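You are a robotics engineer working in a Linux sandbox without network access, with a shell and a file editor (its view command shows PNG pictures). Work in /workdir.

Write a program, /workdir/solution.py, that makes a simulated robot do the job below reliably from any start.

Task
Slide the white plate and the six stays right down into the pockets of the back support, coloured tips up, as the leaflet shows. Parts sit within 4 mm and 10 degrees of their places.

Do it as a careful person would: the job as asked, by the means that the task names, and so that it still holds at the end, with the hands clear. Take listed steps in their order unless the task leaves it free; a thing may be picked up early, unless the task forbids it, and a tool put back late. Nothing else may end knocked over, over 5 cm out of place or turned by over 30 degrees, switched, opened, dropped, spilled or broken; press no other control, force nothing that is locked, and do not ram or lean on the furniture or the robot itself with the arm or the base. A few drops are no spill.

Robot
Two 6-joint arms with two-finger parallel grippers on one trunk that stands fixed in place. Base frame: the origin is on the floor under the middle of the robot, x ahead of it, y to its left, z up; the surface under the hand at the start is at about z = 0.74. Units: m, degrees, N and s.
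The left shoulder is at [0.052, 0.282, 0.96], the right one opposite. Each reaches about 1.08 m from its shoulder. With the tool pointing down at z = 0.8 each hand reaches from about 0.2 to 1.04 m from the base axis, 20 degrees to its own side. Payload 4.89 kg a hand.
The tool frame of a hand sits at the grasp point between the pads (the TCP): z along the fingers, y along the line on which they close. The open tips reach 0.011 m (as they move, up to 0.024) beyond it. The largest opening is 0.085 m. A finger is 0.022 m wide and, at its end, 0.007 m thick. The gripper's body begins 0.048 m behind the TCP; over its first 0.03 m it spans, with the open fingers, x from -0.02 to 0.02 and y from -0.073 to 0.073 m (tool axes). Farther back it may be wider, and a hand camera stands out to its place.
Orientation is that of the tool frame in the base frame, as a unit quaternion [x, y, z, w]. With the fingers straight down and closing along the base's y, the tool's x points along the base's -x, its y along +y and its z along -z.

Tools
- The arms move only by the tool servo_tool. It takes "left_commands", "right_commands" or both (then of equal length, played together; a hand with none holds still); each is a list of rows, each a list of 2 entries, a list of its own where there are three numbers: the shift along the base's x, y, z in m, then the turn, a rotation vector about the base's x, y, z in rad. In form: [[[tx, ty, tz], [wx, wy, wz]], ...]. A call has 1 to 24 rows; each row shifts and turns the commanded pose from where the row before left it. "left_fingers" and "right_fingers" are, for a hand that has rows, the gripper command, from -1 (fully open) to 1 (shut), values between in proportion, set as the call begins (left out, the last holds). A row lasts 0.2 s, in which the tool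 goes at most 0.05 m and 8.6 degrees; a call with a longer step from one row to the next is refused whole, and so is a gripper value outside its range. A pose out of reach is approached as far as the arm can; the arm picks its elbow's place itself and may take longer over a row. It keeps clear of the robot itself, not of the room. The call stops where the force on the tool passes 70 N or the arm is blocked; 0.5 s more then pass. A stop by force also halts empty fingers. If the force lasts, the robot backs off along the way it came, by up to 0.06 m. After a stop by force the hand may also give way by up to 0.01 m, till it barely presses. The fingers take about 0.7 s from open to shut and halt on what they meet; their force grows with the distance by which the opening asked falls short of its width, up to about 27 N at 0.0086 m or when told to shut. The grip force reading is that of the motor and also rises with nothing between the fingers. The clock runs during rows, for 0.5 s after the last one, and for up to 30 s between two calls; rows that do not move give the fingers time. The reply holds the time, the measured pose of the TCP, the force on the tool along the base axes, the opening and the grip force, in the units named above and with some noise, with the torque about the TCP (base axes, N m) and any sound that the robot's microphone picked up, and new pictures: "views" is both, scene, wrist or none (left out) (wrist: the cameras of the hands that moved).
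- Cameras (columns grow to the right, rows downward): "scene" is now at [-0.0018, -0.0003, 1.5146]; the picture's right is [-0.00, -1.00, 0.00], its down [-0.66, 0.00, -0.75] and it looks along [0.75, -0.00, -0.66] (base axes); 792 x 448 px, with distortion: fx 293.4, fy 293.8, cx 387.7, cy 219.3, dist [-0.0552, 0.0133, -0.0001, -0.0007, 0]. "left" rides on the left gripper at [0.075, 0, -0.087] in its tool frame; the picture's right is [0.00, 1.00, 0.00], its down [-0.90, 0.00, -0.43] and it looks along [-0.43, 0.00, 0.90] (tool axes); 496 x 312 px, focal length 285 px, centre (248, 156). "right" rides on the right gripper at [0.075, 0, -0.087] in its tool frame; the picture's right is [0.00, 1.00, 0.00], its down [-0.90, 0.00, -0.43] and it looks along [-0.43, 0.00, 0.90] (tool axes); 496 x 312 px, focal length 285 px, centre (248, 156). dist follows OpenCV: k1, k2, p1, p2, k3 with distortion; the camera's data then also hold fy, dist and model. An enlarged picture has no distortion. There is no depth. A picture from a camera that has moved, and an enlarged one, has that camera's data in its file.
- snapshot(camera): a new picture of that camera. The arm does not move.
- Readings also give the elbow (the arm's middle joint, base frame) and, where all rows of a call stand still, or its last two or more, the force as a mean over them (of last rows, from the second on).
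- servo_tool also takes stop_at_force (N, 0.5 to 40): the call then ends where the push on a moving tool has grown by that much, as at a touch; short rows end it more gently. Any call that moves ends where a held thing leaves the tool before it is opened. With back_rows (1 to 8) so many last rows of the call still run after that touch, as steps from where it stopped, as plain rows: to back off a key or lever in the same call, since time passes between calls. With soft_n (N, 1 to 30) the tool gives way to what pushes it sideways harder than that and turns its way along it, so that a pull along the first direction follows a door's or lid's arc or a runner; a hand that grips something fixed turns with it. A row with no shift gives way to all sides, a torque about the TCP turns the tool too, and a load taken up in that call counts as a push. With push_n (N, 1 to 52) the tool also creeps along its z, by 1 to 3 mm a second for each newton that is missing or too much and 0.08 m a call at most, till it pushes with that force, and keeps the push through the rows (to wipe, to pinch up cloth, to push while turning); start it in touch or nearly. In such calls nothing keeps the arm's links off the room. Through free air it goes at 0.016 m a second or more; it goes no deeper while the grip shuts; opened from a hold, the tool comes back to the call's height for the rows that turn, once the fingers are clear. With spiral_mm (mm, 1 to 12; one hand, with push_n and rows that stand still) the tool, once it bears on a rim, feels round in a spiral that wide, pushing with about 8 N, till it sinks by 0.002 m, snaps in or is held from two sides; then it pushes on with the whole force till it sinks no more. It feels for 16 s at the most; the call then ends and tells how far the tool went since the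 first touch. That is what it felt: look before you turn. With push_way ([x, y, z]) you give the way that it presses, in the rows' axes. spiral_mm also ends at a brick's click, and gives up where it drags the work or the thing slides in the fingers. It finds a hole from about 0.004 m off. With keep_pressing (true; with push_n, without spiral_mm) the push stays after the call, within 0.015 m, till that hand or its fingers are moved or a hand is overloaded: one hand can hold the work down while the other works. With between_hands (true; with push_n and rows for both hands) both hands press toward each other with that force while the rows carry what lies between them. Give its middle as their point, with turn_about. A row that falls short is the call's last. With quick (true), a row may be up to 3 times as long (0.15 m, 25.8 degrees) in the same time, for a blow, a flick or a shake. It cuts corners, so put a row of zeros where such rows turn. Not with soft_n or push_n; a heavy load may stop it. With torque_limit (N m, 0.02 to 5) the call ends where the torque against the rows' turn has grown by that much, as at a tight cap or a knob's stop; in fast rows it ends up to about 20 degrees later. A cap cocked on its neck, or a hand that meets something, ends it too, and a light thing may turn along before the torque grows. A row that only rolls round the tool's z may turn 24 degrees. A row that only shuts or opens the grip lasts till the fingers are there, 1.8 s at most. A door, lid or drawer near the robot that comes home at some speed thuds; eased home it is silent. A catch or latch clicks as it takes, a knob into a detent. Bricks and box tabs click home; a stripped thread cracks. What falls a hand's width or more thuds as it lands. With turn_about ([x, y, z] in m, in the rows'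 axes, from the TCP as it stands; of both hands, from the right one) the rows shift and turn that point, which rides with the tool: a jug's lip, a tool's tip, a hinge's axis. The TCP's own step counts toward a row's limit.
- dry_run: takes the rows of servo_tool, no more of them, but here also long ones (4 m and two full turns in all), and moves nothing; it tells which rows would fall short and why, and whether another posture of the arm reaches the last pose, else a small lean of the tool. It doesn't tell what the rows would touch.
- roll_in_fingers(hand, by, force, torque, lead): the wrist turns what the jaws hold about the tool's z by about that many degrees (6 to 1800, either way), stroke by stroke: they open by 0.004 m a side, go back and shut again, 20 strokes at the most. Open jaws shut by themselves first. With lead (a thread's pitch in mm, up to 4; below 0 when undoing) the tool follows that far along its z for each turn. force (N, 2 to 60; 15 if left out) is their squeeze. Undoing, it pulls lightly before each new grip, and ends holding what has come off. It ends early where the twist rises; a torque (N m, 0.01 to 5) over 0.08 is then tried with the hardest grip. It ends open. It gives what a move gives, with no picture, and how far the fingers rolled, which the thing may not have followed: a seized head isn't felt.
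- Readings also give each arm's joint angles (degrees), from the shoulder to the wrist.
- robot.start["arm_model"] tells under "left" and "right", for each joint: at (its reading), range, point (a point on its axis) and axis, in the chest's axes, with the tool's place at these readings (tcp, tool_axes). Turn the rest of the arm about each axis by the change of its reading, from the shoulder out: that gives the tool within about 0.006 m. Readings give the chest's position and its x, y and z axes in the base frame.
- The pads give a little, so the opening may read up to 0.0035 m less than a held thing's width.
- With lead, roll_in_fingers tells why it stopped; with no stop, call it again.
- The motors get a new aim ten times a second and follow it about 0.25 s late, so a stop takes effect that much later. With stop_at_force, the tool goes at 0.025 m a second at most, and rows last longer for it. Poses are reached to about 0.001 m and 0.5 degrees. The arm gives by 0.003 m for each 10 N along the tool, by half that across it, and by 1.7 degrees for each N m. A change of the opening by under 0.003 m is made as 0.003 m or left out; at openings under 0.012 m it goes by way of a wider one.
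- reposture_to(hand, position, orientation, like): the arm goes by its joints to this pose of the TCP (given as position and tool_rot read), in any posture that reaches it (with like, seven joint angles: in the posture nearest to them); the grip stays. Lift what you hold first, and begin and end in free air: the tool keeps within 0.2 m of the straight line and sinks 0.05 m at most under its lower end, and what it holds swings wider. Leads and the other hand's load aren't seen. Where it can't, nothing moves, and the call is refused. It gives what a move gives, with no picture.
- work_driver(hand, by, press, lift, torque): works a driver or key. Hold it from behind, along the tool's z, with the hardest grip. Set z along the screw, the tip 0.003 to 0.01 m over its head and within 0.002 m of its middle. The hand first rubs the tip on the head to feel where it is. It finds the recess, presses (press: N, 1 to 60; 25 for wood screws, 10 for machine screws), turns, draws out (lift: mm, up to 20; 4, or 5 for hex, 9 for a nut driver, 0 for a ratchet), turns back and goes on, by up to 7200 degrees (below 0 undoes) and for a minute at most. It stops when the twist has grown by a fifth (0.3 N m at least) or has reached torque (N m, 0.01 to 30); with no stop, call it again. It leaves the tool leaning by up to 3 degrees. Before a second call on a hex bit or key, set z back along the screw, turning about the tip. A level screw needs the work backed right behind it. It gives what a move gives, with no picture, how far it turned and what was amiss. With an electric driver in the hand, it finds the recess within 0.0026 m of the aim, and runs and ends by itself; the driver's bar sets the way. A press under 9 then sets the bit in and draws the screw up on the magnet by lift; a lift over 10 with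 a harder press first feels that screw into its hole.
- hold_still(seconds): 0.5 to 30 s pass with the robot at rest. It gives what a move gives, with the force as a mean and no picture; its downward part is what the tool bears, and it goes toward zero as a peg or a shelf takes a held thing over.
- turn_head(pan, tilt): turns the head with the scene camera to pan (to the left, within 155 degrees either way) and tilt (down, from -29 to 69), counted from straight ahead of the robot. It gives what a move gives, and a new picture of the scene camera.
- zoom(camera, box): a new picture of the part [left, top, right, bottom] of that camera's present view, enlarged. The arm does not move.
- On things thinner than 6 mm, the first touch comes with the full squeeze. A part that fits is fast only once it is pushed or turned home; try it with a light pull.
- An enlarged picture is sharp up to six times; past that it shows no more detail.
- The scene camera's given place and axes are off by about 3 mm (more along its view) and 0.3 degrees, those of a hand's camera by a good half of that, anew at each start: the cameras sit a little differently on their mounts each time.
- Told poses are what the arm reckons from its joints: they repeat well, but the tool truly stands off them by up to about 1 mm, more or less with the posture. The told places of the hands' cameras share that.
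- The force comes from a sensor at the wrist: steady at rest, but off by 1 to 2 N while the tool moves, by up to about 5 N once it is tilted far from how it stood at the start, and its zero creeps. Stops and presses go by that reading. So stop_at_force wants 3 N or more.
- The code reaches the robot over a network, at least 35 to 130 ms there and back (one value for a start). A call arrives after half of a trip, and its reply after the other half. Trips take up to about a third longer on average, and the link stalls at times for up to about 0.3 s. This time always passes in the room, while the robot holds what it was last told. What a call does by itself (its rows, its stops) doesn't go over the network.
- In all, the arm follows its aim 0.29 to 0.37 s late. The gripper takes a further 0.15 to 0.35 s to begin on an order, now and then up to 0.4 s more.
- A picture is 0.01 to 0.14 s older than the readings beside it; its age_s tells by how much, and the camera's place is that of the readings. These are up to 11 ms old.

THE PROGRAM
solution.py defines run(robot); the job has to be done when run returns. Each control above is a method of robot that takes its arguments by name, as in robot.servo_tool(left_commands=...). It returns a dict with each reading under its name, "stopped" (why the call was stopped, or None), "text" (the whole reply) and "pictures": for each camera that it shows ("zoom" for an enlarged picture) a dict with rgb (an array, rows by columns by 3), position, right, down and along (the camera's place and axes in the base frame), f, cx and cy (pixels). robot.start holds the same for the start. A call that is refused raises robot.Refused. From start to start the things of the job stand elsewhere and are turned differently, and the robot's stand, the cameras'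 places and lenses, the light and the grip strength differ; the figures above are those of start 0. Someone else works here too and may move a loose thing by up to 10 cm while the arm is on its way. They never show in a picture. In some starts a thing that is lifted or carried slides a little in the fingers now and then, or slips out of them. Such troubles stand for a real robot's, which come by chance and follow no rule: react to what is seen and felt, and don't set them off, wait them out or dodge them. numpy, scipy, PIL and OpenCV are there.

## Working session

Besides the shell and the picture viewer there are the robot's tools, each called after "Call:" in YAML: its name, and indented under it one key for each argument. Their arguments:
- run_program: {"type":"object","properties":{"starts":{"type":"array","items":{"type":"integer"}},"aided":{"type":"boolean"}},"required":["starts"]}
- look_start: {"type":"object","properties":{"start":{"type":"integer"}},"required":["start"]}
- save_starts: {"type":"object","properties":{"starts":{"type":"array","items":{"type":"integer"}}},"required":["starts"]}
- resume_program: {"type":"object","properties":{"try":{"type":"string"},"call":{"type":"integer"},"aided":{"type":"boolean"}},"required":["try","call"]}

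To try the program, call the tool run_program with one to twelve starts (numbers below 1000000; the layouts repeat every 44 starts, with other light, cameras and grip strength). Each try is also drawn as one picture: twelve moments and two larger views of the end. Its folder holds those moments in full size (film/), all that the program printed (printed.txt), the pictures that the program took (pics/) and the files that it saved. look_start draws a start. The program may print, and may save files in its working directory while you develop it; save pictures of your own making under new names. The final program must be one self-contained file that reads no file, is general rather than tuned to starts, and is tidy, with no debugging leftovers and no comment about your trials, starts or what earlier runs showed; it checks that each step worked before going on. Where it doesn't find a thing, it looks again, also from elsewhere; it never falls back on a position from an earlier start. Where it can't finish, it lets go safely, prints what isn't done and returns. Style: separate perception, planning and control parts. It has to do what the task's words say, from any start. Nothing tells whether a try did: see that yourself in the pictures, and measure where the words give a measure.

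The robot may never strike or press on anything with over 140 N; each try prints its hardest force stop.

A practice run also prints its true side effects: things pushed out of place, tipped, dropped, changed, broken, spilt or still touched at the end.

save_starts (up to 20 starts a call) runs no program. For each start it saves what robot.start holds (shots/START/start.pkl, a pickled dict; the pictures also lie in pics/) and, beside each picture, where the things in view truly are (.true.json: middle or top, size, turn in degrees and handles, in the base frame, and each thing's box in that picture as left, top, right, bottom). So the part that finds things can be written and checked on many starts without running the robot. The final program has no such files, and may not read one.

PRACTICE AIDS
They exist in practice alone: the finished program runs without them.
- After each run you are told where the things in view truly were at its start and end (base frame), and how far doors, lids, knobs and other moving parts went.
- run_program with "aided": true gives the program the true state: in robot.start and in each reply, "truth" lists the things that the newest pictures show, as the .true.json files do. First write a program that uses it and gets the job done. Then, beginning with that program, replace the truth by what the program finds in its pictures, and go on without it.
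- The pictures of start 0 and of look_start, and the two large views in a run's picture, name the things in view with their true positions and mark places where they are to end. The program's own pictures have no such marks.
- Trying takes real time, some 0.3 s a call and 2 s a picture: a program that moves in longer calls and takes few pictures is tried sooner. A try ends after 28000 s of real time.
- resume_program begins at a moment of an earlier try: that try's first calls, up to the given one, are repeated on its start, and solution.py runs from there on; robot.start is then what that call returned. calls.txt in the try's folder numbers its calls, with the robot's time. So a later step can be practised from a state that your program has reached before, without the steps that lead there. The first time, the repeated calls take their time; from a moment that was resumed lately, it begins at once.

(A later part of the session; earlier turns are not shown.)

View /workdir/runs/033_start24/film.png

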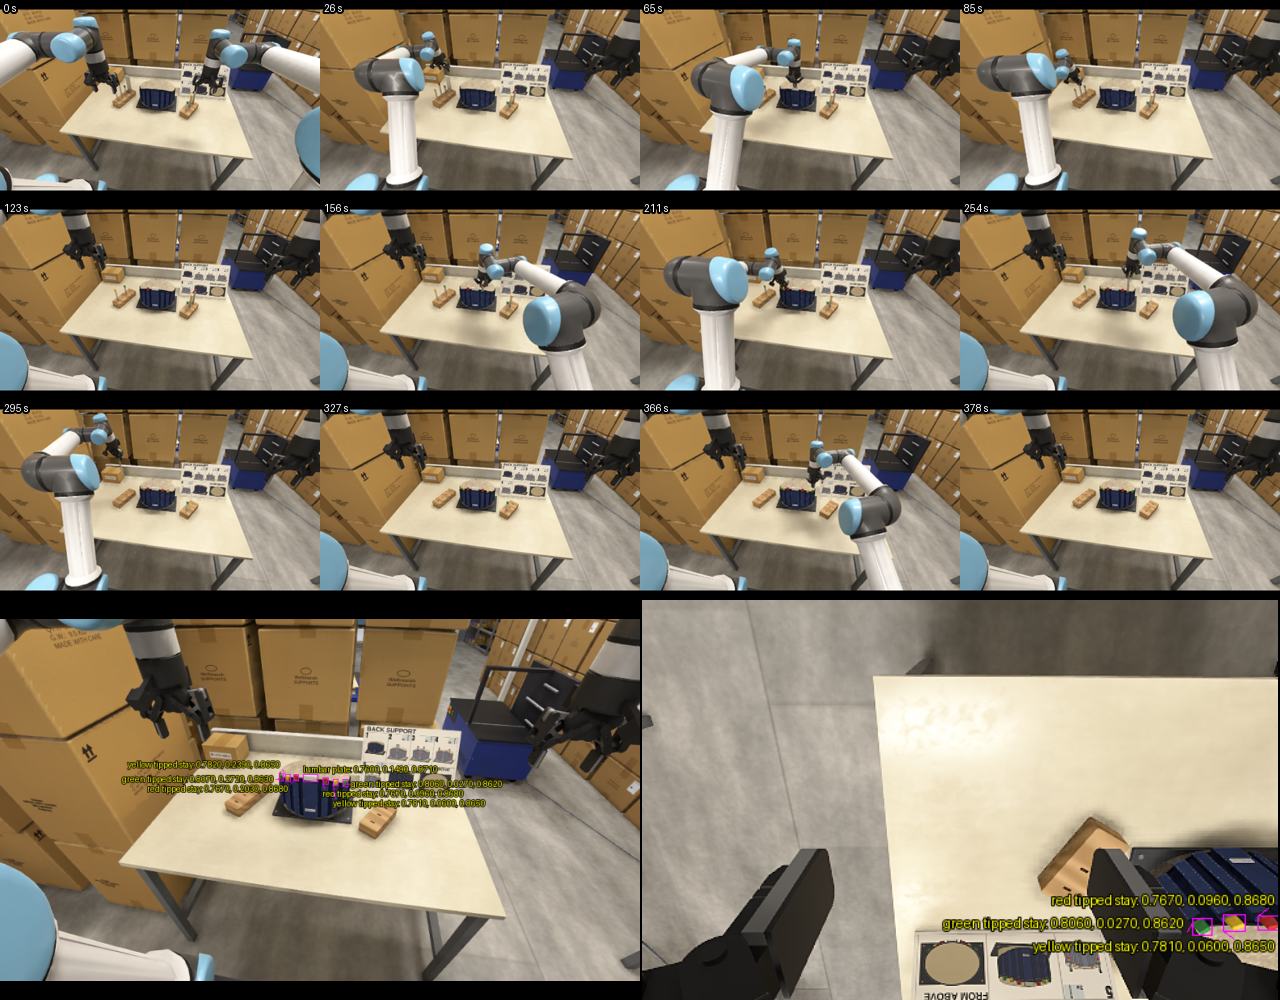

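Call:
run_program:
  starts: [32,33,34,35,36,37,38,39,40,41,42,43]

```text
start 32: the program ran to its end; ended at 368 s after 312 calls; force stops 0; side effects: none; picture: runs/034_start32/film.png
truly, at the start (base frame, m): lumbar plate middle [0.968, 0.244, 0.849], turned -84.0 degrees; red tipped stay middle [0.865, 0.233, 0.842], turned -84.0 degrees; red tipped stay middle [0.75, -0.236, 0.842], turned -87.0 degrees; yellow tipped stay middle [0.814, 0.227, 0.829], turned -84.0 degrees; yellow tipped stay middle [0.699, -0.239, 0.829], turned -87.0 degrees; green tipped stay middle [0.647, -0.242, 0.815], turned -87.0 degrees; green tipped stay middle [0.918, 0.239, 0.815], turned -84.0 degrees; short stay holder middle [0.701, -0.239, 0.762], turned -87.0 degrees
truly, at the end (base frame, m): lumbar plate middle [0.71, -0.001, 0.871], turned -90.0 degrees; red tipped stay middle [0.717, 0.054, 0.868], turned -106.0 degrees; red tipped stay middle [0.718, -0.053, 0.868], turned -75.0 degrees; yellow tipped stay middle [0.732, 0.09, 0.865], turned -119.0 degrees; yellow tipped stay middle [0.731, -0.09, 0.865], turned -63.0 degrees; green tipped stay middle [0.756, -0.123, 0.863], turned -44.0 degrees; green tipped stay middle [0.756, 0.122, 0.863], turned -136.0 degrees
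The plate and all six stays are right down in their pockets.

start 33: the program ran to its end; ended at 368 s after 312 calls; force stops 0; side effects: none; picture: runs/034_start33/film.png
truly, at the start (base frame, m): lumbar plate middle [0.885, 0.373, 0.849], turned -98.0 degrees; red tipped stay middle [0.782, 0.388, 0.842], turned -98.0 degrees; red tipped stay middle [0.81, -0.13, 0.842], turned -93.0 degrees; yellow tipped stay middle [0.731, 0.395, 0.829], turned -98.0 degrees; yellow tipped stay middle [0.759, -0.127, 0.829], turned -93.0 degrees; green tipped stay middle [0.707, -0.125, 0.815], turned -93.0 degrees; green tipped stay middle [0.835, 0.38, 0.815], turned -98.0 degrees
truly, at the end (base frame, m): lumbar plate middle [0.66, 0.1, 0.871], turned -90.0 degrees; red tipped stay middle [0.668, 0.154, 0.868], turned -105.0 degrees; red tipped stay middle [0.667, 0.047, 0.868], turned -75.0 degrees; yellow tipped stay middle [0.682, 0.19, 0.865], turned -118.0 degrees; yellow tipped stay middle [0.682, 0.011, 0.865], turned -65.0 degrees; green tipped stay middle [0.706, -0.022, 0.863], turned -45.0 degrees; green tipped stay middle [0.706, 0.222, 0.863], turned -136.0 degrees
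The plate and all six stays are right down in their pockets.

start 34: the program ran to its end; ended at 366 s after 312 calls; force stops 0; side effects: none; picture: runs/034_start34/film.png
truly, at the start (base frame, m): lumbar plate middle [0.763, 0.38, 0.849], turned -83.0 degrees; red tipped stay middle [0.66, 0.368, 0.842], turned -83.0 degrees; red tipped stay middle [0.828, -0.17, 0.842], turned -90.0 degrees; yellow tipped stay middle [0.609, 0.362, 0.829], turned -83.0 degrees; yellow tipped stay middle [0.777, -0.17, 0.829], turned -90.0 degrees; green tipped stay middle [0.725, -0.169, 0.815], turned -90.0 degrees; green tipped stay middle [0.712, 0.374, 0.815], turned -83.0 degrees; long stay holder middle [0.688, 0.371, 0.762], turned -83.0 degrees
truly, at the end (base frame, m): lumbar plate middle [0.66, 0.101, 0.871], turned -90.0 degrees; red tipped stay middle [0.667, 0.153, 0.868], turned -105.0 degrees; red tipped stay middle [0.667, 0.047, 0.868], turned -74.0 degrees; yellow tipped stay middle [0.682, 0.19, 0.865], turned -116.0 degrees; yellow tipped stay middle [0.682, 0.01, 0.865], turned -62.0 degrees; green tipped stay middle [0.706, -0.023, 0.863], turned -45.0 degrees; green tipped stay middle [0.706, 0.222, 0.862], turned -136.0 degrees
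The plate and all six stays are right down in their pockets.

start 35: the program ran to its end; ended at 370 s after 312 calls; force stops 0; side effects: none; picture: runs/034_start35/film.png
truly, at the start (base frame, m): lumbar plate middle [0.744, 0.304, 0.849], turned -52.0 degrees; red tipped stay middle [0.663, 0.24, 0.842], turned -52.0 degrees; red tipped stay middle [0.808, -0.283, 0.842], turned -109.0 degrees; yellow tipped stay middle [0.622, 0.208, 0.829], turned -52.0 degrees; yellow tipped stay middle [0.759, -0.267, 0.829], turned -109.0 degrees; green tipped stay middle [0.71, -0.25, 0.815], turned -109.0 degrees; green tipped stay middle [0.704, 0.273, 0.815], turned -52.0 degrees
truly, at the end (base frame, m): lumbar plate middle [0.659, -0.001, 0.871], turned -90.0 degrees; red tipped stay middle [0.668, 0.053, 0.868], turned -105.0 degrees; red tipped stay middle [0.666, -0.054, 0.868], turned -75.0 degrees; yellow tipped stay middle [0.681, 0.089, 0.865], turned -117.0 degrees; yellow tipped stay middle [0.682, -0.09, 0.865], turned -62.0 degrees; green tipped stay middle [0.707, -0.123, 0.862], turned -44.0 degrees; green tipped stay middle [0.706, 0.122, 0.863], turned -135.0 degrees
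The plate and all six stays are right down in their pockets.

start 36: the program ran to its end; ended at 382 s after 312 calls; force stops 0; side effects: none; picture: runs/034_start36/film.png
truly, at the start (base frame, m): lumbar plate middle [0.842, 0.211, 0.849], turned -92.0 degrees; red tipped stay middle [0.739, 0.215, 0.842], turned -92.0 degrees; red tipped stay middle [0.686, -0.32, 0.842], turned -108.0 degrees; yellow tipped stay middle [0.687, 0.217, 0.829], turned -92.0 degrees; yellow tipped stay middle [0.637, -0.304, 0.829], turned -108.0 degrees; green tipped stay middle [0.587, -0.289, 0.815], turned -108.0 degrees; green tipped stay middle [0.792, 0.213, 0.815], turned -92.0 degrees; short stay holder middle [0.639, -0.305, 0.762], turned -108.0 degrees
truly, at the end (base frame, m): lumbar plate middle [0.66, -0.05, 0.871], turned -90.0 degrees; red tipped stay middle [0.667, 0.003, 0.868], turned -106.0 degrees; red tipped stay middle [0.667, -0.104, 0.868], turned -76.0 degrees; yellow tipped stay middle [0.681, 0.039, 0.865], turned -119.0 degrees; yellow tipped stay middle [0.682, -0.14, 0.865], turned -61.0 degrees; green tipped stay middle [0.706, -0.173, 0.863], turned -44.0 degrees; green tipped stay middle [0.707, 0.072, 0.863], turned -137.0 degrees
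The plate and all six stays are right down in their pockets.

start 37: the program ran to its end; ended at 372 s after 312 calls; force stops 0; side effects: none; picture: runs/034_start37/film.png
truly, at the start (base frame, m): lumbar plate middle [0.796, 0.266, 0.849], turned -107.0 degrees; red tipped stay middle [0.697, 0.297, 0.842], turned -107.0 degrees; red tipped stay middle [0.728, -0.23, 0.842], turned -129.0 degrees; yellow tipped stay middle [0.648, 0.313, 0.829], turned -107.0 degrees; yellow tipped stay middle [0.688, -0.198, 0.829], turned -129.0 degrees; green tipped stay middle [0.648, -0.165, 0.815], turned -129.0 degrees; green tipped stay middle [0.747, 0.281, 0.815], turned -107.0 degrees; short stay holder middle [0.69, -0.199, 0.762], turned -129.0 degrees
truly, at the end (base frame, m): lumbar plate middle [0.71, 0.0, 0.871], turned -91.0 degrees; red tipped stay middle [0.718, 0.053, 0.868], turned -106.0 degrees; red tipped stay middle [0.716, -0.053, 0.868], turned -74.0 degrees; yellow tipped stay middle [0.731, 0.09, 0.865], turned -115.0 degrees; yellow tipped stay middle [0.731, -0.089, 0.865], turned -62.0 degrees; green tipped stay middle [0.756, -0.123, 0.863], turned -44.0 degrees; green tipped stay middle [0.756, 0.122, 0.862], turned -135.0 degrees
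The plate and all six stays are right down in their pockets.

start 38: the program ran to its end; ended at 381 s after 340 calls; force stops 0; side effects: none; picture: runs/034_start38/film.png
truly, at the start (base frame, m): lumbar plate middle [0.715, 0.319, 0.849], turned -100.0 degrees; red tipped stay middle [0.613, 0.337, 0.842], turned -100.0 degrees; red tipped stay middle [0.798, -0.238, 0.842], turned -84.0 degrees; yellow tipped stay middle [0.562, 0.346, 0.829], turned -100.0 degrees; yellow tipped stay middle [0.747, -0.244, 0.829], turned -84.0 degrees; green tipped stay middle [0.696, -0.25, 0.815], turned -84.0 degrees; green tipped stay middle [0.665, 0.328, 0.815], turned -100.0 degrees; long stay holder middle [0.641, 0.332, 0.762], turned -100.0 degrees; short stay holder middle [0.749, -0.244, 0.762], turned -84.0 degrees
truly, at the end (base frame, m): lumbar plate middle [0.66, 0.05, 0.871], turned -89.0 degrees; red tipped stay middle [0.667, 0.104, 0.868], turned -105.0 degrees; red tipped stay middle [0.668, -0.003, 0.868], turned -75.0 degrees; yellow tipped stay middle [0.682, 0.14, 0.865], turned -118.0 degrees; yellow tipped stay middle [0.682, -0.039, 0.865], turned -62.0 degrees; green tipped stay middle [0.706, -0.072, 0.862], turned -44.0 degrees; green tipped stay middle [0.706, 0.172, 0.863], turned -136.0 degrees
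The white plate: the fingers did not get there
The plate and all six stays are right down in their pockets.

start 39: the program ran to its end; ended at 807 s after 542 calls; force stops 0; side effects: none; picture: runs/034_start39/film.png
truly, at the start (base frame, m): lumbar plate middle [0.776, 0.291, 0.849], turned -74.0 degrees; red tipped stay middle [0.676, 0.263, 0.842], turned -74.0 degrees; red tipped stay middle [0.774, -0.314, 0.842], turned -117.0 degrees; yellow tipped stay middle [0.627, 0.249, 0.829], turned -74.0 degrees; yellow tipped stay middle [0.728, -0.291, 0.829], turned -117.0 degrees; green tipped stay middle [0.682, -0.268, 0.815], turned -117.0 degrees; green tipped stay middle [0.727, 0.277, 0.815], turned -74.0 degrees; long stay holder middle [0.704, 0.271, 0.762], turned -74.0 degrees
truly, at the end (base frame, m): lumbar plate middle [0.71, 0.0, 0.871], turned -90.0 degrees; red tipped stay middle [0.717, 0.053, 0.868], turned -105.0 degrees; red tipped stay middle [0.717, -0.054, 0.868], turned -74.0 degrees; yellow tipped stay middle [0.732, 0.09, 0.865], turned -118.0 degrees; yellow tipped stay middle [0.731, -0.09, 0.865], turned -62.0 degrees; green tipped stay middle [0.756, -0.123, 0.862], turned -47.0 degrees; green tipped stay middle [0.756, 0.122, 0.863], turned -136.0 degrees
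The right green stay: the right arm stopped: stopped in row 15 (right hand): the held thing left the tool; the commanded pose is now the measured one
The right green stay: it does not come up
The right green stay: the right arm stopped: stopped in row 21 (right hand): the held thing left the tool; the commanded pose is now the measured one
The plate and all six stays are right down in their pockets.

start 40: the program ran to its end; ended at 685 s after 510 calls; force stops 0; side effects: none; picture: runs/034_start40/film.png
truly, at the start (base frame, m): lumbar plate middle [0.899, 0.298, 0.849], turned -74.0 degrees; red tipped stay middle [0.799, 0.27, 0.842], turned -74.0 degrees; red tipped stay middle [0.916, -0.304, 0.842], turned -103.0 degrees; yellow tipped stay middle [0.75, 0.256, 0.829], turned -74.0 degrees; yellow tipped stay middle [0.865, -0.293, 0.829], turned -103.0 degrees; green tipped stay middle [0.815, -0.282, 0.815], turned -103.0 degrees
truly, at the end (base frame, m): lumbar plate middle [0.71, 0.0, 0.871], turned -90.0 degrees; red tipped stay middle [0.716, 0.053, 0.868], turned -105.0 degrees; red tipped stay middle [0.717, -0.053, 0.868], turned -75.0 degrees; yellow tipped stay middle [0.732, 0.09, 0.865], turned 62.0 degrees; yellow tipped stay middle [0.732, -0.09, 0.865], turned -65.0 degrees; green tipped stay middle [0.756, -0.122, 0.862], turned -42.0 degrees; green tipped stay middle [0.755, 0.122, 0.862], turned -136.0 degrees
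The left yellow stay: the left arm stopped: stopped in row 10 (left hand): the held thing left the tool; the commanded pose is now the measured one
The left yellow stay: the left arm stopped: stopped in row 17 (left hand): the held thing left the tool; the commanded pose is now the measured one
The plate and all six stays are right down in their pockets.

start 41: the program ran to its end; ended at 385 s after 312 calls; force stops 0; side effects: none; picture: runs/034_start41/film.png
truly, at the start (base frame, m): lumbar plate middle [0.953, 0.39, 0.849], turned -73.0 degrees; red tipped stay middle [0.854, 0.36, 0.842], turned -73.0 degrees; red tipped stay middle [0.82, -0.21, 0.842], turned -122.0 degrees; yellow tipped stay middle [0.805, 0.345, 0.829], turned -73.0 degrees; yellow tipped stay middle [0.776, -0.183, 0.829], turned -122.0 degrees; green tipped stay middle [0.732, -0.156, 0.815], turned -122.0 degrees; green tipped stay middle [0.905, 0.375, 0.815], turned -73.0 degrees; short stay holder middle [0.778, -0.185, 0.762], turned -122.0 degrees
truly, at the end (base frame, m): lumbar plate middle [0.71, 0.099, 0.871], turned -90.0 degrees; red tipped stay middle [0.717, 0.153, 0.868], turned -106.0 degrees; red tipped stay middle [0.717, 0.047, 0.868], turned -75.0 degrees; yellow tipped stay middle [0.732, 0.189, 0.865], turned -118.0 degrees; yellow tipped stay middle [0.732, 0.01, 0.865], turned -62.0 degrees; green tipped stay middle [0.757, -0.022, 0.862], turned -44.0 degrees; green tipped stay middle [0.756, 0.222, 0.863], turned -136.0 degrees
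The plate and all six stays are right down in their pockets.

start 42: the program ran to its end; ended at 373 s after 312 calls; force stops 0; side effects: none; picture: runs/034_start42/film.png
truly, at the start (base frame, m): lumbar plate middle [0.858, 0.354, 0.849], turned -92.0 degrees; red tipped stay middle [0.755, 0.357, 0.842], turned -92.0 degrees; red tipped stay middle [0.857, -0.284, 0.842], turned -110.0 degrees; yellow tipped stay middle [0.703, 0.359, 0.829], turned -92.0 degrees; yellow tipped stay middle [0.809, -0.266, 0.829], turned -110.0 degrees; green tipped stay middle [0.76, -0.249, 0.815], turned -110.0 degrees; green tipped stay middle [0.807, 0.356, 0.815], turned -92.0 degrees; long stay holder middle [0.783, 0.356, 0.762], turned -92.0 degrees
truly, at the end (base frame, m): lumbar plate middle [0.71, 0.049, 0.871], turned -90.0 degrees; red tipped stay middle [0.717, 0.103, 0.868], turned -105.0 degrees; red tipped stay middle [0.717, -0.003, 0.868], turned -75.0 degrees; yellow tipped stay middle [0.732, 0.139, 0.865], turned -118.0 degrees; yellow tipped stay middle [0.731, -0.04, 0.865], turned -62.0 degrees; green tipped stay middle [0.756, -0.073, 0.863], turned -44.0 degrees; green tipped stay middle [0.756, 0.172, 0.863], turned -136.0 degrees
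The plate and all six stays are right down in their pockets.

start 43: the program ran to its end; ended at 362 s after 328 calls; force stops 0; side effects: none; picture: runs/034_start43/film.png
truly, at the start (base frame, m): lumbar plate middle [0.775, 0.264, 0.849], turned -100.0 degrees; red tipped stay middle [0.673, 0.282, 0.842], turned -100.0 degrees; red tipped stay middle [0.842, -0.26, 0.842], turned -62.0 degrees; yellow tipped stay middle [0.622, 0.291, 0.829], turned -100.0 degrees; yellow tipped stay middle [0.796, -0.284, 0.829], turned -62.0 degrees; green tipped stay middle [0.751, -0.309, 0.815], turned -62.0 degrees; green tipped stay middle [0.725, 0.273, 0.815], turned -100.0 degrees; short stay holder middle [0.798, -0.283, 0.762], turned -62.0 degrees; long stay holder middle [0.701, 0.277, 0.762], turned -100.0 degrees
truly, at the end (base frame, m): lumbar plate middle [0.66, -0.001, 0.871], turned -90.0 degrees; red tipped stay middle [0.668, 0.053, 0.868], turned -105.0 degrees; red tipped stay middle [0.667, -0.054, 0.868], turned -74.0 degrees; yellow tipped stay middle [0.682, 0.089, 0.865], turned -118.0 degrees; yellow tipped stay middle [0.682, -0.09, 0.865], turned -60.0 degrees; green tipped stay middle [0.706, -0.123, 0.863], turned -44.0 degrees; green tipped stay middle [0.706, 0.122, 0.862], turned -137.0 degrees
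The plate and all six stays are right down in their pockets.
```

View /workdir/runs/034_start40/film.png

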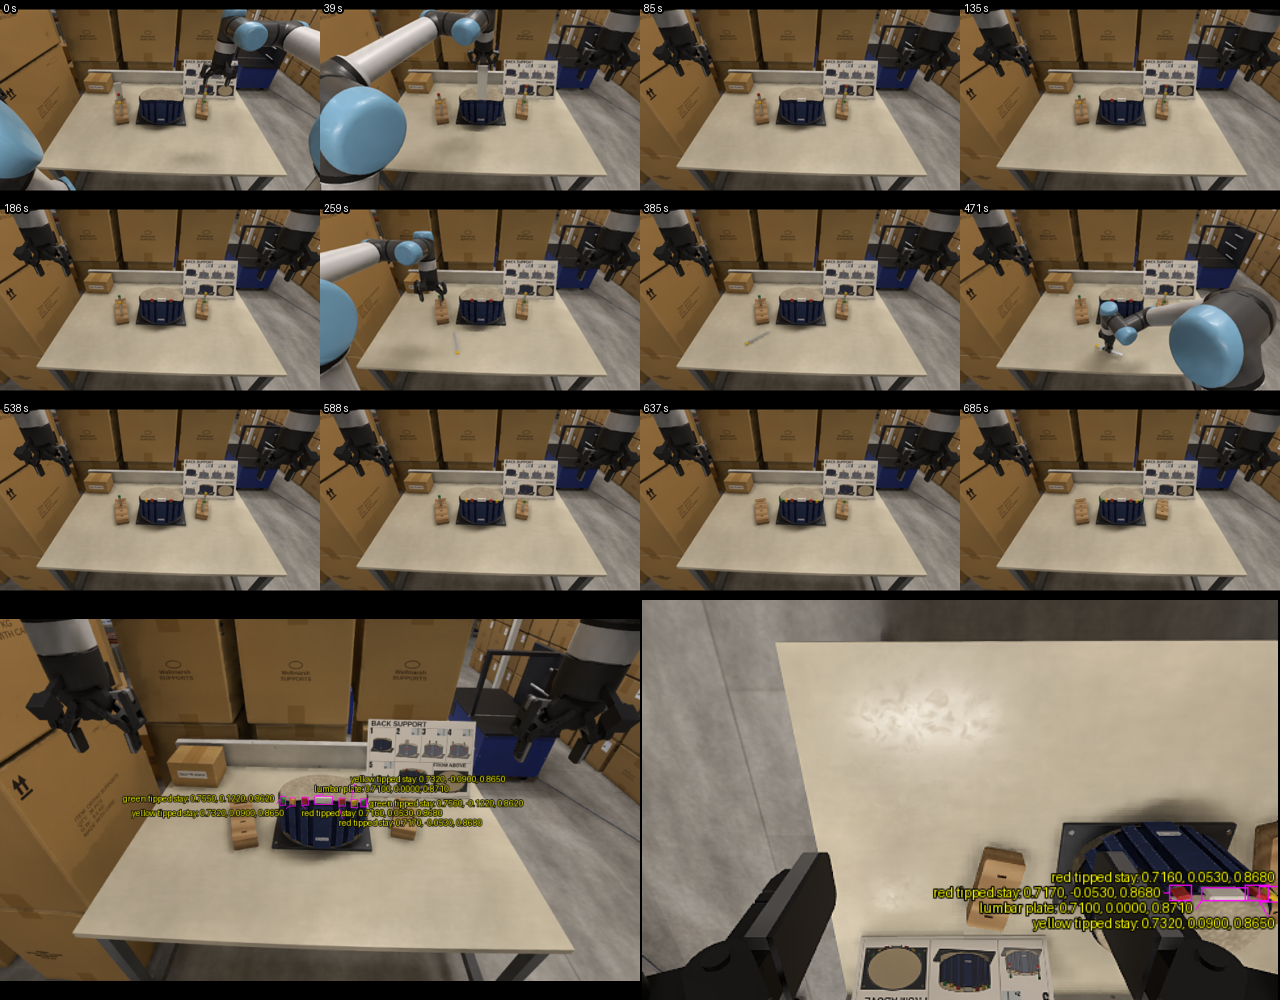

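```bash
cd /workdir; ls runs/034_start40 runs/034_start40/film; ls runs/034_start40/pics | tail -8; echo; sed -n 1,75p runs/034_start38/calls.txt | cut -c1-230; grep -n "did not get there" -B32 -A12 solution.py
```

```text
runs/034_start40:
calls.txt
film
film.png
pics
printed.txt
solution.py

runs/034_start40/film:
00_0s.png
01_39s.png
02_85s.png
03_135s.png
04_186s.png
05_259s.png
06_385s.png
07_471s.png
08_538s.png
09_588s.png
10_637s.png
11_685s.png
549_scene.json
549_scene.png
550_zoom.json
550_zoom.png
551_scene.json
551_scene.png
552_zoom.json
552_zoom.png

1 1.6 s servo_tool
2 3.9 s servo_tool
3 3.9 s snapshot
4 4.0 s zoom
5 4.2 s zoom
6 7.2 s servo_tool
7 7.2 s snapshot
8 7.3 s zoom
9 10.5 s servo_tool
10 13.7 s servo_tool
11 13.8 s snapshot
12 13.8 s zoom
13 17.4 s servo_tool
14 17.5 s snapshot
15 17.6 s zoom
16 17.7 s snapshot
17 17.7 s snapshot
18 17.8 s snapshot
19 19.8 s servo_tool
20 22.7 s servo_tool
21 22.7 s snapshot
22 22.8 s zoom
23 23.8 s servo_tool
24 23.9 s snapshot
25 23.9 s zoom
26 26.2 s servo_tool
27 28.2 s servo_tool
28 30.5 s servo_tool
29 32.9 s servo_tool
30 33.0 s snapshot
31 33.0 s zoom
32 33.1 s snapshot
33 33.2 s snapshot
34 33.3 s snapshot
35 35.3 s servo_tool
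36 38.2 s servo_tool
37 38.2 s snapshot
38 38.3 s zoom
39 39.4 s servo_tool
40 39.4 s snapshot
41 39.5 s zoom
42 41.9 s servo_tool
43 42.0 s snapshot
44 42.1 s zoom
45 44.3 s servo_tool
46 46.1 s servo_tool
47 48.4 s servo_tool
48 51.4 s servo_tool
49 51.5 s snapshot
50 51.6 s zoom
51 51.6 s zoom
52 53.5 s servo_tool
53 53.5 s snapshot
54 53.6 s zoom
55 53.7 s zoom
56 55.2 s servo_tool
57 55.3 s snapshot
58 55.3 s zoom
59 55.4 s zoom
60 57.5 s servo_tool
61 57.6 s snapshot
62 57.7 s zoom
63 57.8 s zoom
64 59.1 s servo_tool
65 59.2 s snapshot
66 59.2 s zoom
67 59.3 s zoom
68 60.4 s servo_tool
69 60.5 s snapshot
70 60.5 s zoom
71 60.6 s zoom
72 63.6 s servo_tool
73 69.0 s servo_tool
74 71.2 s servo_tool
75 73.1 s servo_tool
1181-            angle = 8 * np.linalg.norm(turn_between(here, between(here, goal, 8)[0]))
1182-            poses += between(here, goal, int(max(np.linalg.norm(goal.at - here.at) / pace, angle / (7 * DEG))) + 1)
1183-        rows = [[(last.at - first.at).tolist(), turn_between(first, last).tolist()] for first, last in pairwise(poses)]
1184-        stopped = self._servo(rows + [STILL])
1185-        if stopped:
1186-            raise Setback(f"the {self.side} arm stopped: {stopped}")
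1187-
1188-    def move(self, *goals, pace=0.04):
1189-        """Goes through the poses in straight lines, `pace` metres a row, and makes up for falling short."""
1190-        self._go(goals, pace)
1191-        if not self.is_at(goals[-1]):
1192-            self._go(goals[-1:], pace)
1193-
1194-    def feel(self, *shifts, force, pace=0.005):
1195-        """Makes the shifts slowly, without turning; tells whether a touch ended them."""
1196-        rows = []
1197-        for shift in shifts:
1198-            count = int(np.linalg.norm(shift) / pace) + 1
1199-            rows += [[(shift / count).tolist(), STILL[1]]] * count
1200-        return bool(self._servo(rows, stop_at_force=force))
1201-
1202-    def shift(self, shift, pace=0.02):
1203-        """A straight move that leaves the tool's orientation exactly as it is."""
1204-        self.move(self.pose.shifted(shift), pace=pace)
1205-
1206-    def open_to(self, gap):
1207-        self._servo([STILL] * 5, **{f"{self.side}_fingers": float(np.clip(1 - 2 * gap / FULL_GAP, -1, 1))})
1208-
1209-    def reach(self, goal):
1210-        """Goes the last bit to a grip, ready to stop at a touch."""
1211-        self.feel(goal.at - self.pose.at, force=4)
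1212-        if not self.is_at(goal):
1213:            raise Setback("the fingers did not get there")
1214-
1215-    def shut_on(self, width):
1216-        self.open_to(0)
1217-        if not max(width - 5 * MM, 2 * MM) < self.gap < width + 2 * MM:
1218-            raise Setback("the fingers did not close on it")
1219-
1220-    def holds(self, kind):
1221-        return abs(self.gap - (2 * kind.half_width - MM)) < 3 * MM
1222-
1223-    def park(self):
1224-        if not self.is_at(parked(self.side)):
1225-            self.move(parked(self.side))
```

```bash
cd /workdir; ls; ls src; ls shots | head -50; cat shots/0/pics/*scene*.true.json 2>/dev/null | head -120
```

```text
build.sh
core.py
core_old.py
cstats.py
dev_drop.py
dev_touch.py
dev_x.py
devlib.py
ed.py
final.py
geomfit.py
good_v1.py
good_v2.py
kin_dev.py
mkdrop.sh
models_dev.py
mont.py
motion_dev.py
partfit.py
pick.py
pics
replay.py
rs.py
runs
shots
solution.py
src
src_v2
src_v3
start0
summ.py
t_diff.py
t_find.py
t_foc.py
t_held.py
t_kin.py
t_loose.py
t_loose2.py
t_mix.py
t_mix2.py
t_plan.py
t_relay.py
t_slot.py
t_stat.py
t_sup.py
t_tmp.py
t_up.py
tile.py
v
dbg.py
p0_head.py
p0b_model.py
p1_core.py
p2_find.py
p2_lost.py
p3_plan.py
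p4_control.py
p5_job.py
0
1
10
11
12
13
14
15
16
17
18
19
2
3
4
5
6
7
8
9
{"time_s": 0.0, "things": [{"name": "lumbar plate", "centre": [0.871, 0.28, 0.849], "size": [0.05, 0.008, 0.202], "yaw": -109.0, "tilt": 2, "foot_top_z": [0.748, 0.95], "box": [302, 176, 322, 214]}, {"name": "red tipped stay", "centre": [0.773, 0.313, 0.842], "size": [0.018, 0.008, 0.188], "yaw": -109.0, "tilt": 2, "foot_top_z": [0.748, 0.936], "box": [291, 196, 305, 231]}, {"name": "red tipped stay", "centre": [0.79, -0.307, 0.842], "size": [0.018, 0.008, 0.188], "yaw": -119.0, "tilt": 2, "foot_top_z": [0.748, 0.936], "box": [472, 192, 482, 227]}, {"name": "yellow tipped stay", "centre": [0.724, 0.329, 0.829], "size": [0.018, 0.008, 0.162], "yaw": -109.0, "tilt": 2, "foot_top_z": [0.748, 0.91], "box": [284, 211, 297, 240]}, {"name": "yellow tipped stay", "centre": [0.745, -0.282, 0.829], "size": [0.018, 0.008, 0.162], "yaw": -119.0, "tilt": 2, "foot_top_z": [0.748, 0.91], "box": [468, 207, 476, 236]}, {"name": "green tipped stay", "centre": [0.7, -0.256, 0.815], "size": [0.018, 0.008, 0.135], "yaw": -119.0, "tilt": 2, "foot_top_z": [0.748, 0.883], "box": [461, 222, 470, 245]}, {"name": "green tipped stay", "centre": [0.823, 0.296, 0.815], "size": [0.018, 0.008, 0.135], "yaw": -109.0, "tilt": 2, "foot_top_z": [0.748, 0.883], "box": [302, 199, 312, 221]}]}
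```

```bash
cd /workdir; ls runs/034_start38/pics | grep png | head -40 | tr '\n' ' '; echo; python - <<'E'
import cv2,glob,numpy as np
fs=sorted(glob.glob('runs/034_start38/pics/*.png'))
fs=[f for f in fs if 15<=int(f.split('/')[-1][:3])<=50]
ims=[]
for f in fs[:20]:
    im=cv2.imread(f); im=cv2.resize(im,(400,252)); cv2.putText(im,f.split('/')[-1],(4,16),0,0.55,(0,255,255),2); ims.append(im)
while len(ims)%4: ims.append(np.zeros_like(ims[0]))
cv2.imwrite('v/s38.png',np.vstack([np.hstack(ims[i:i+4]) for i in range(0,len(ims),4)]))
fs=sorted(glob.glob('runs/034_start40/pics/*.png'))
print([f.split('/')[-1] for f in fs if 170<=int(f.split('/')[-1][:3])<=420])
E
```

```text
000_left.png 000_right.png 000_scene.png 003_scene.png 004_zoom.png 005_zoom.png 007_left.png 008_zoom.png 012_right.png 013_zoom.png 016_scene.png 017_zoom.png 018_scene.png 019_left.png 020_right.png 023_left.png 025_zoom.png 027_left.png 028_zoom.png 034_scene.png 035_zoom.png 036_scene.png 037_left.png 038_right.png 042_left.png 043_zoom.png 045_left.png 046_zoom.png 048_left.png 049_zoom.png 056_left.png 057_zoom.png 058_zoom.png 060_left.png 061_zoom.png 062_zoom.png 064_left.png 065_zoom.png 066_zoom.png 069_left.png 
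['172_right.png', '173_zoom.png', '174_zoom.png', '176_right.png', '177_zoom.png', '178_zoom.png', '180_right.png', '181_zoom.png', '182_zoom.png', '197_scene.png', '198_zoom.png', '199_scene.png', '200_zoom.png', '201_scene.png', '202_left.png', '203_right.png', '206_left.png', '207_zoom.png', '209_left.png', '210_zoom.png', '212_left.png', '213_zoom.png', '231_scene.png', '232_zoom.png', '235_left.png', '236_zoom.png', '240_scene.png', '241_left.png', '242_right.png', '244_left.png', '245_zoom.png', '247_left.png', '248_zoom.png', '250_left.png', '251_zoom.png', '254_left.png', '255_zoom.png', '257_left.png', '258_zoom.png', '260_left.png', '261_zoom.png', '275_left.png', '276_zoom.png', '278_left.png', '279_zoom.png', '281_left.png', '282_zoom.png', '293_left.png', '294_zoom.png', '296_left.png', '297_zoom.png', '299_left.png', '300_zoom.png', '321_scene.png', '322_zoom.png', '325_left.png', '326_zoom.png', '330_scene.png', '331_left.png', '332_right.png', '334_left.png', '335_zoom.png', '337_left.png', '338_zoom.png', '340_left.png', '341_zoom.png', '343_left.png', '344_zoom.png', '346_left.png', '347_zoom.png', '349_left.png', '350_zoom.png', '364_left.png', '365_zoom.png', '367_left.png', '368_zoom.png', '370_left.png', '371_zoom.png', '381_left.png', '382_zoom.png', '384_left.png', '385_zoom.png', '387_left.png', '388_zoom.png', '398_left.png', '399_zoom.png', '400_zoom.png', '402_left.png', '403_zoom.png', '404_zoom.png', '406_left.png', '407_zoom.png', '408_zoom.png', '420_scene.png']
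```

View /workdir/v/s38.png

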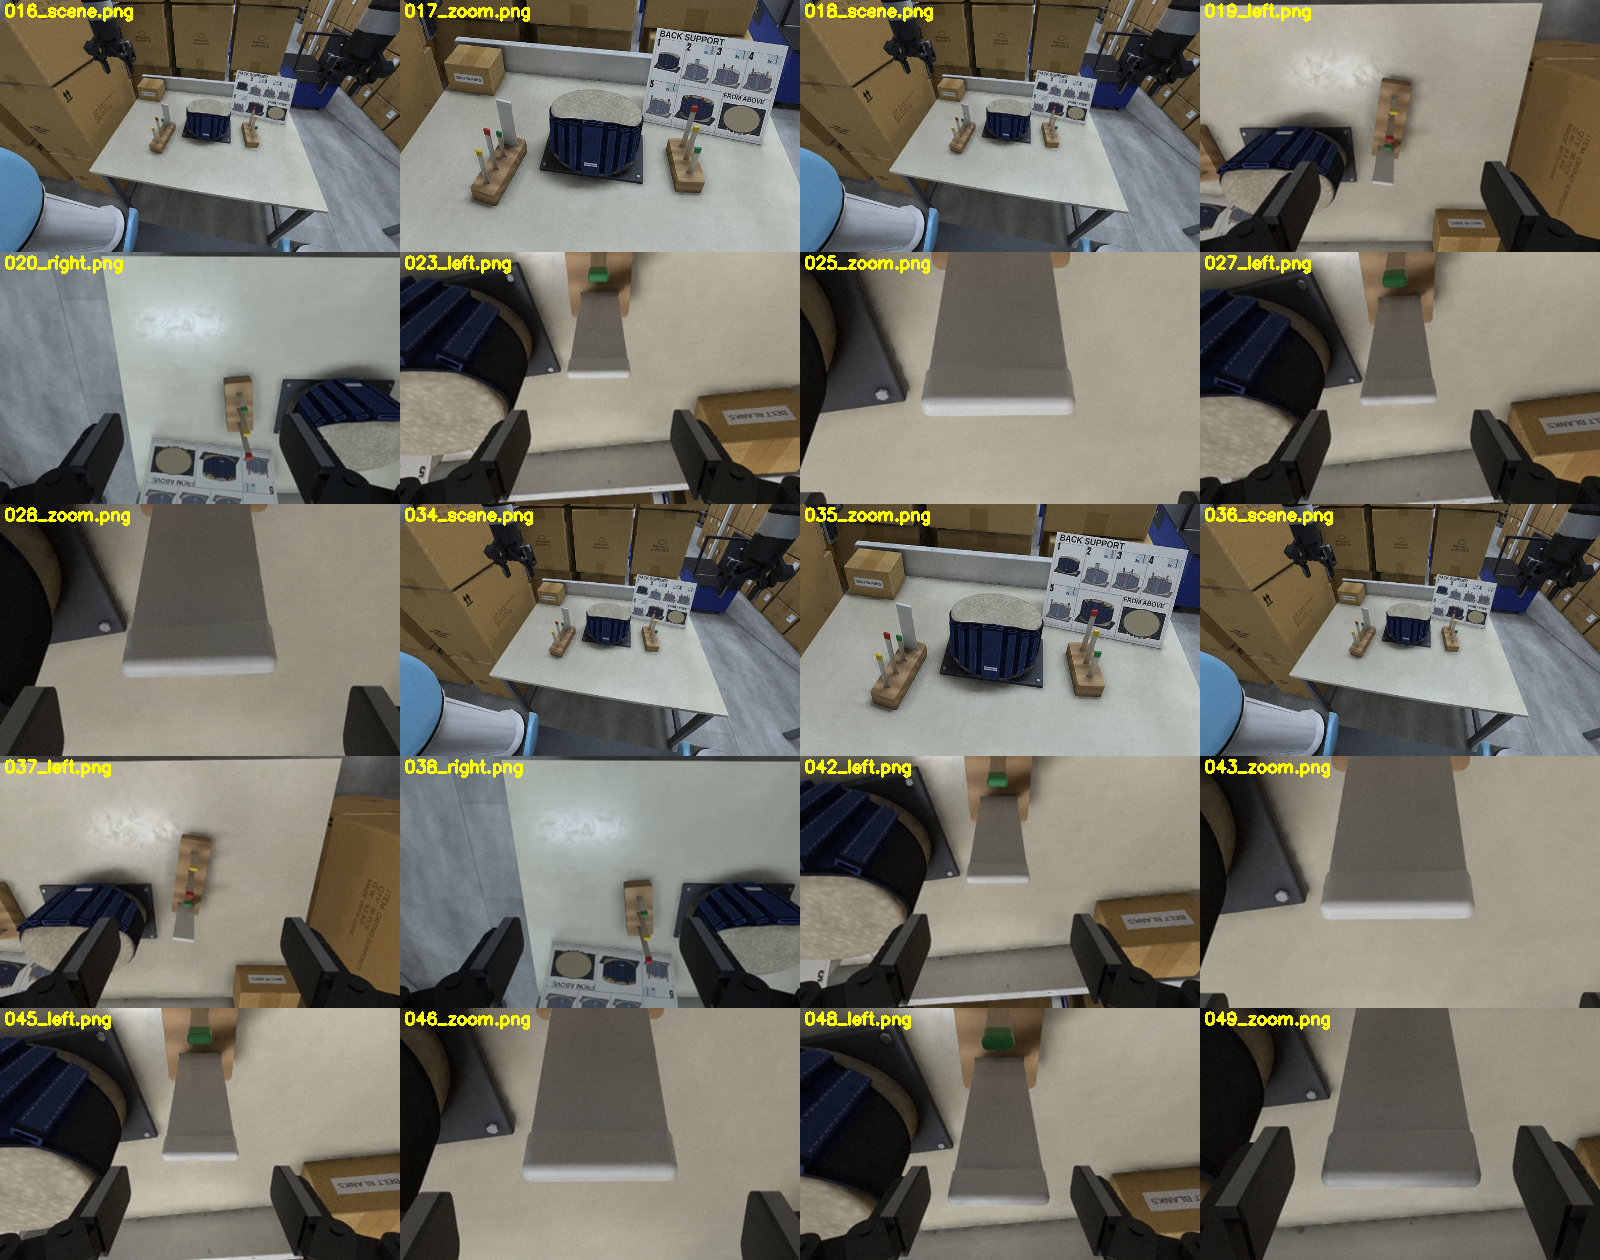

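```bash
cd /workdir; python - <<'E'
import cv2,glob,numpy as np
names=['210_zoom','236_zoom','245_zoom','248_zoom','251_zoom','326_zoom','335_zoom','338_zoom','341_zoom','399_zoom','400_zoom','552_zoom']
ims=[]
for n in names:
    im=cv2.imread(f'runs/034_start40/pics/{n}.png'); im=cv2.resize(im,(480,302)); cv2.putText(im,n,(4,16),0,0.55,(0,255,255),2); ims.append(im)
cv2.imwrite('v/s40.png',np.vstack([np.hstack(ims[i:i+3]) for i in range(0,len(ims),3)]))
E
cat runs/034_start39/printed.txt; cat runs/034_start40/printed.txt; cmp solution.py runs/034_start40/solution.py && echo "same file"
```

```text
The right green stay: the right arm stopped: stopped in row 15 (right hand): the held thing left the tool; the commanded pose is now the measured one
The right green stay: it does not come up
The right green stay: the right arm stopped: stopped in row 21 (right hand): the held thing left the tool; the commanded pose is now the measured one
The plate and all six stays are right down in their pockets.
The left yellow stay: the left arm stopped: stopped in row 10 (left hand): the held thing left the tool; the commanded pose is now the measured one
The left yellow stay: the left arm stopped: stopped in row 17 (left hand): the held thing left the tool; the commanded pose is now the measured one
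The plate and all six stays are right down in their pockets.
same file
```

View /workdir/v/s40.png

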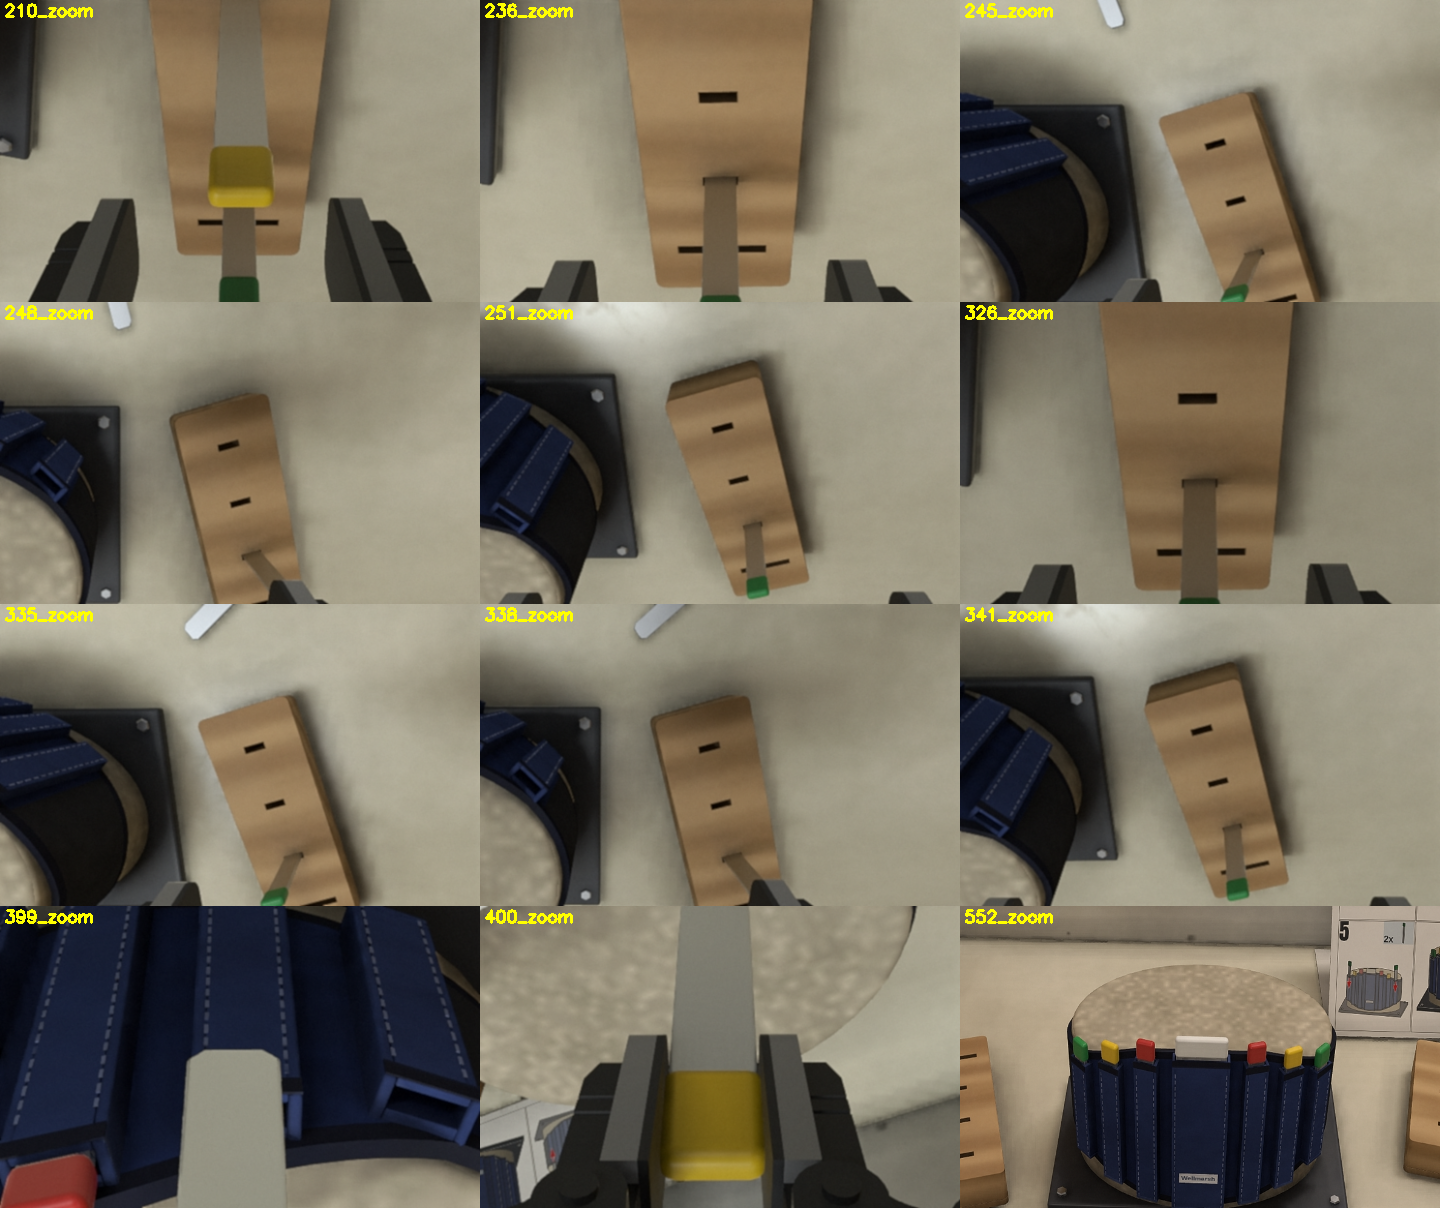

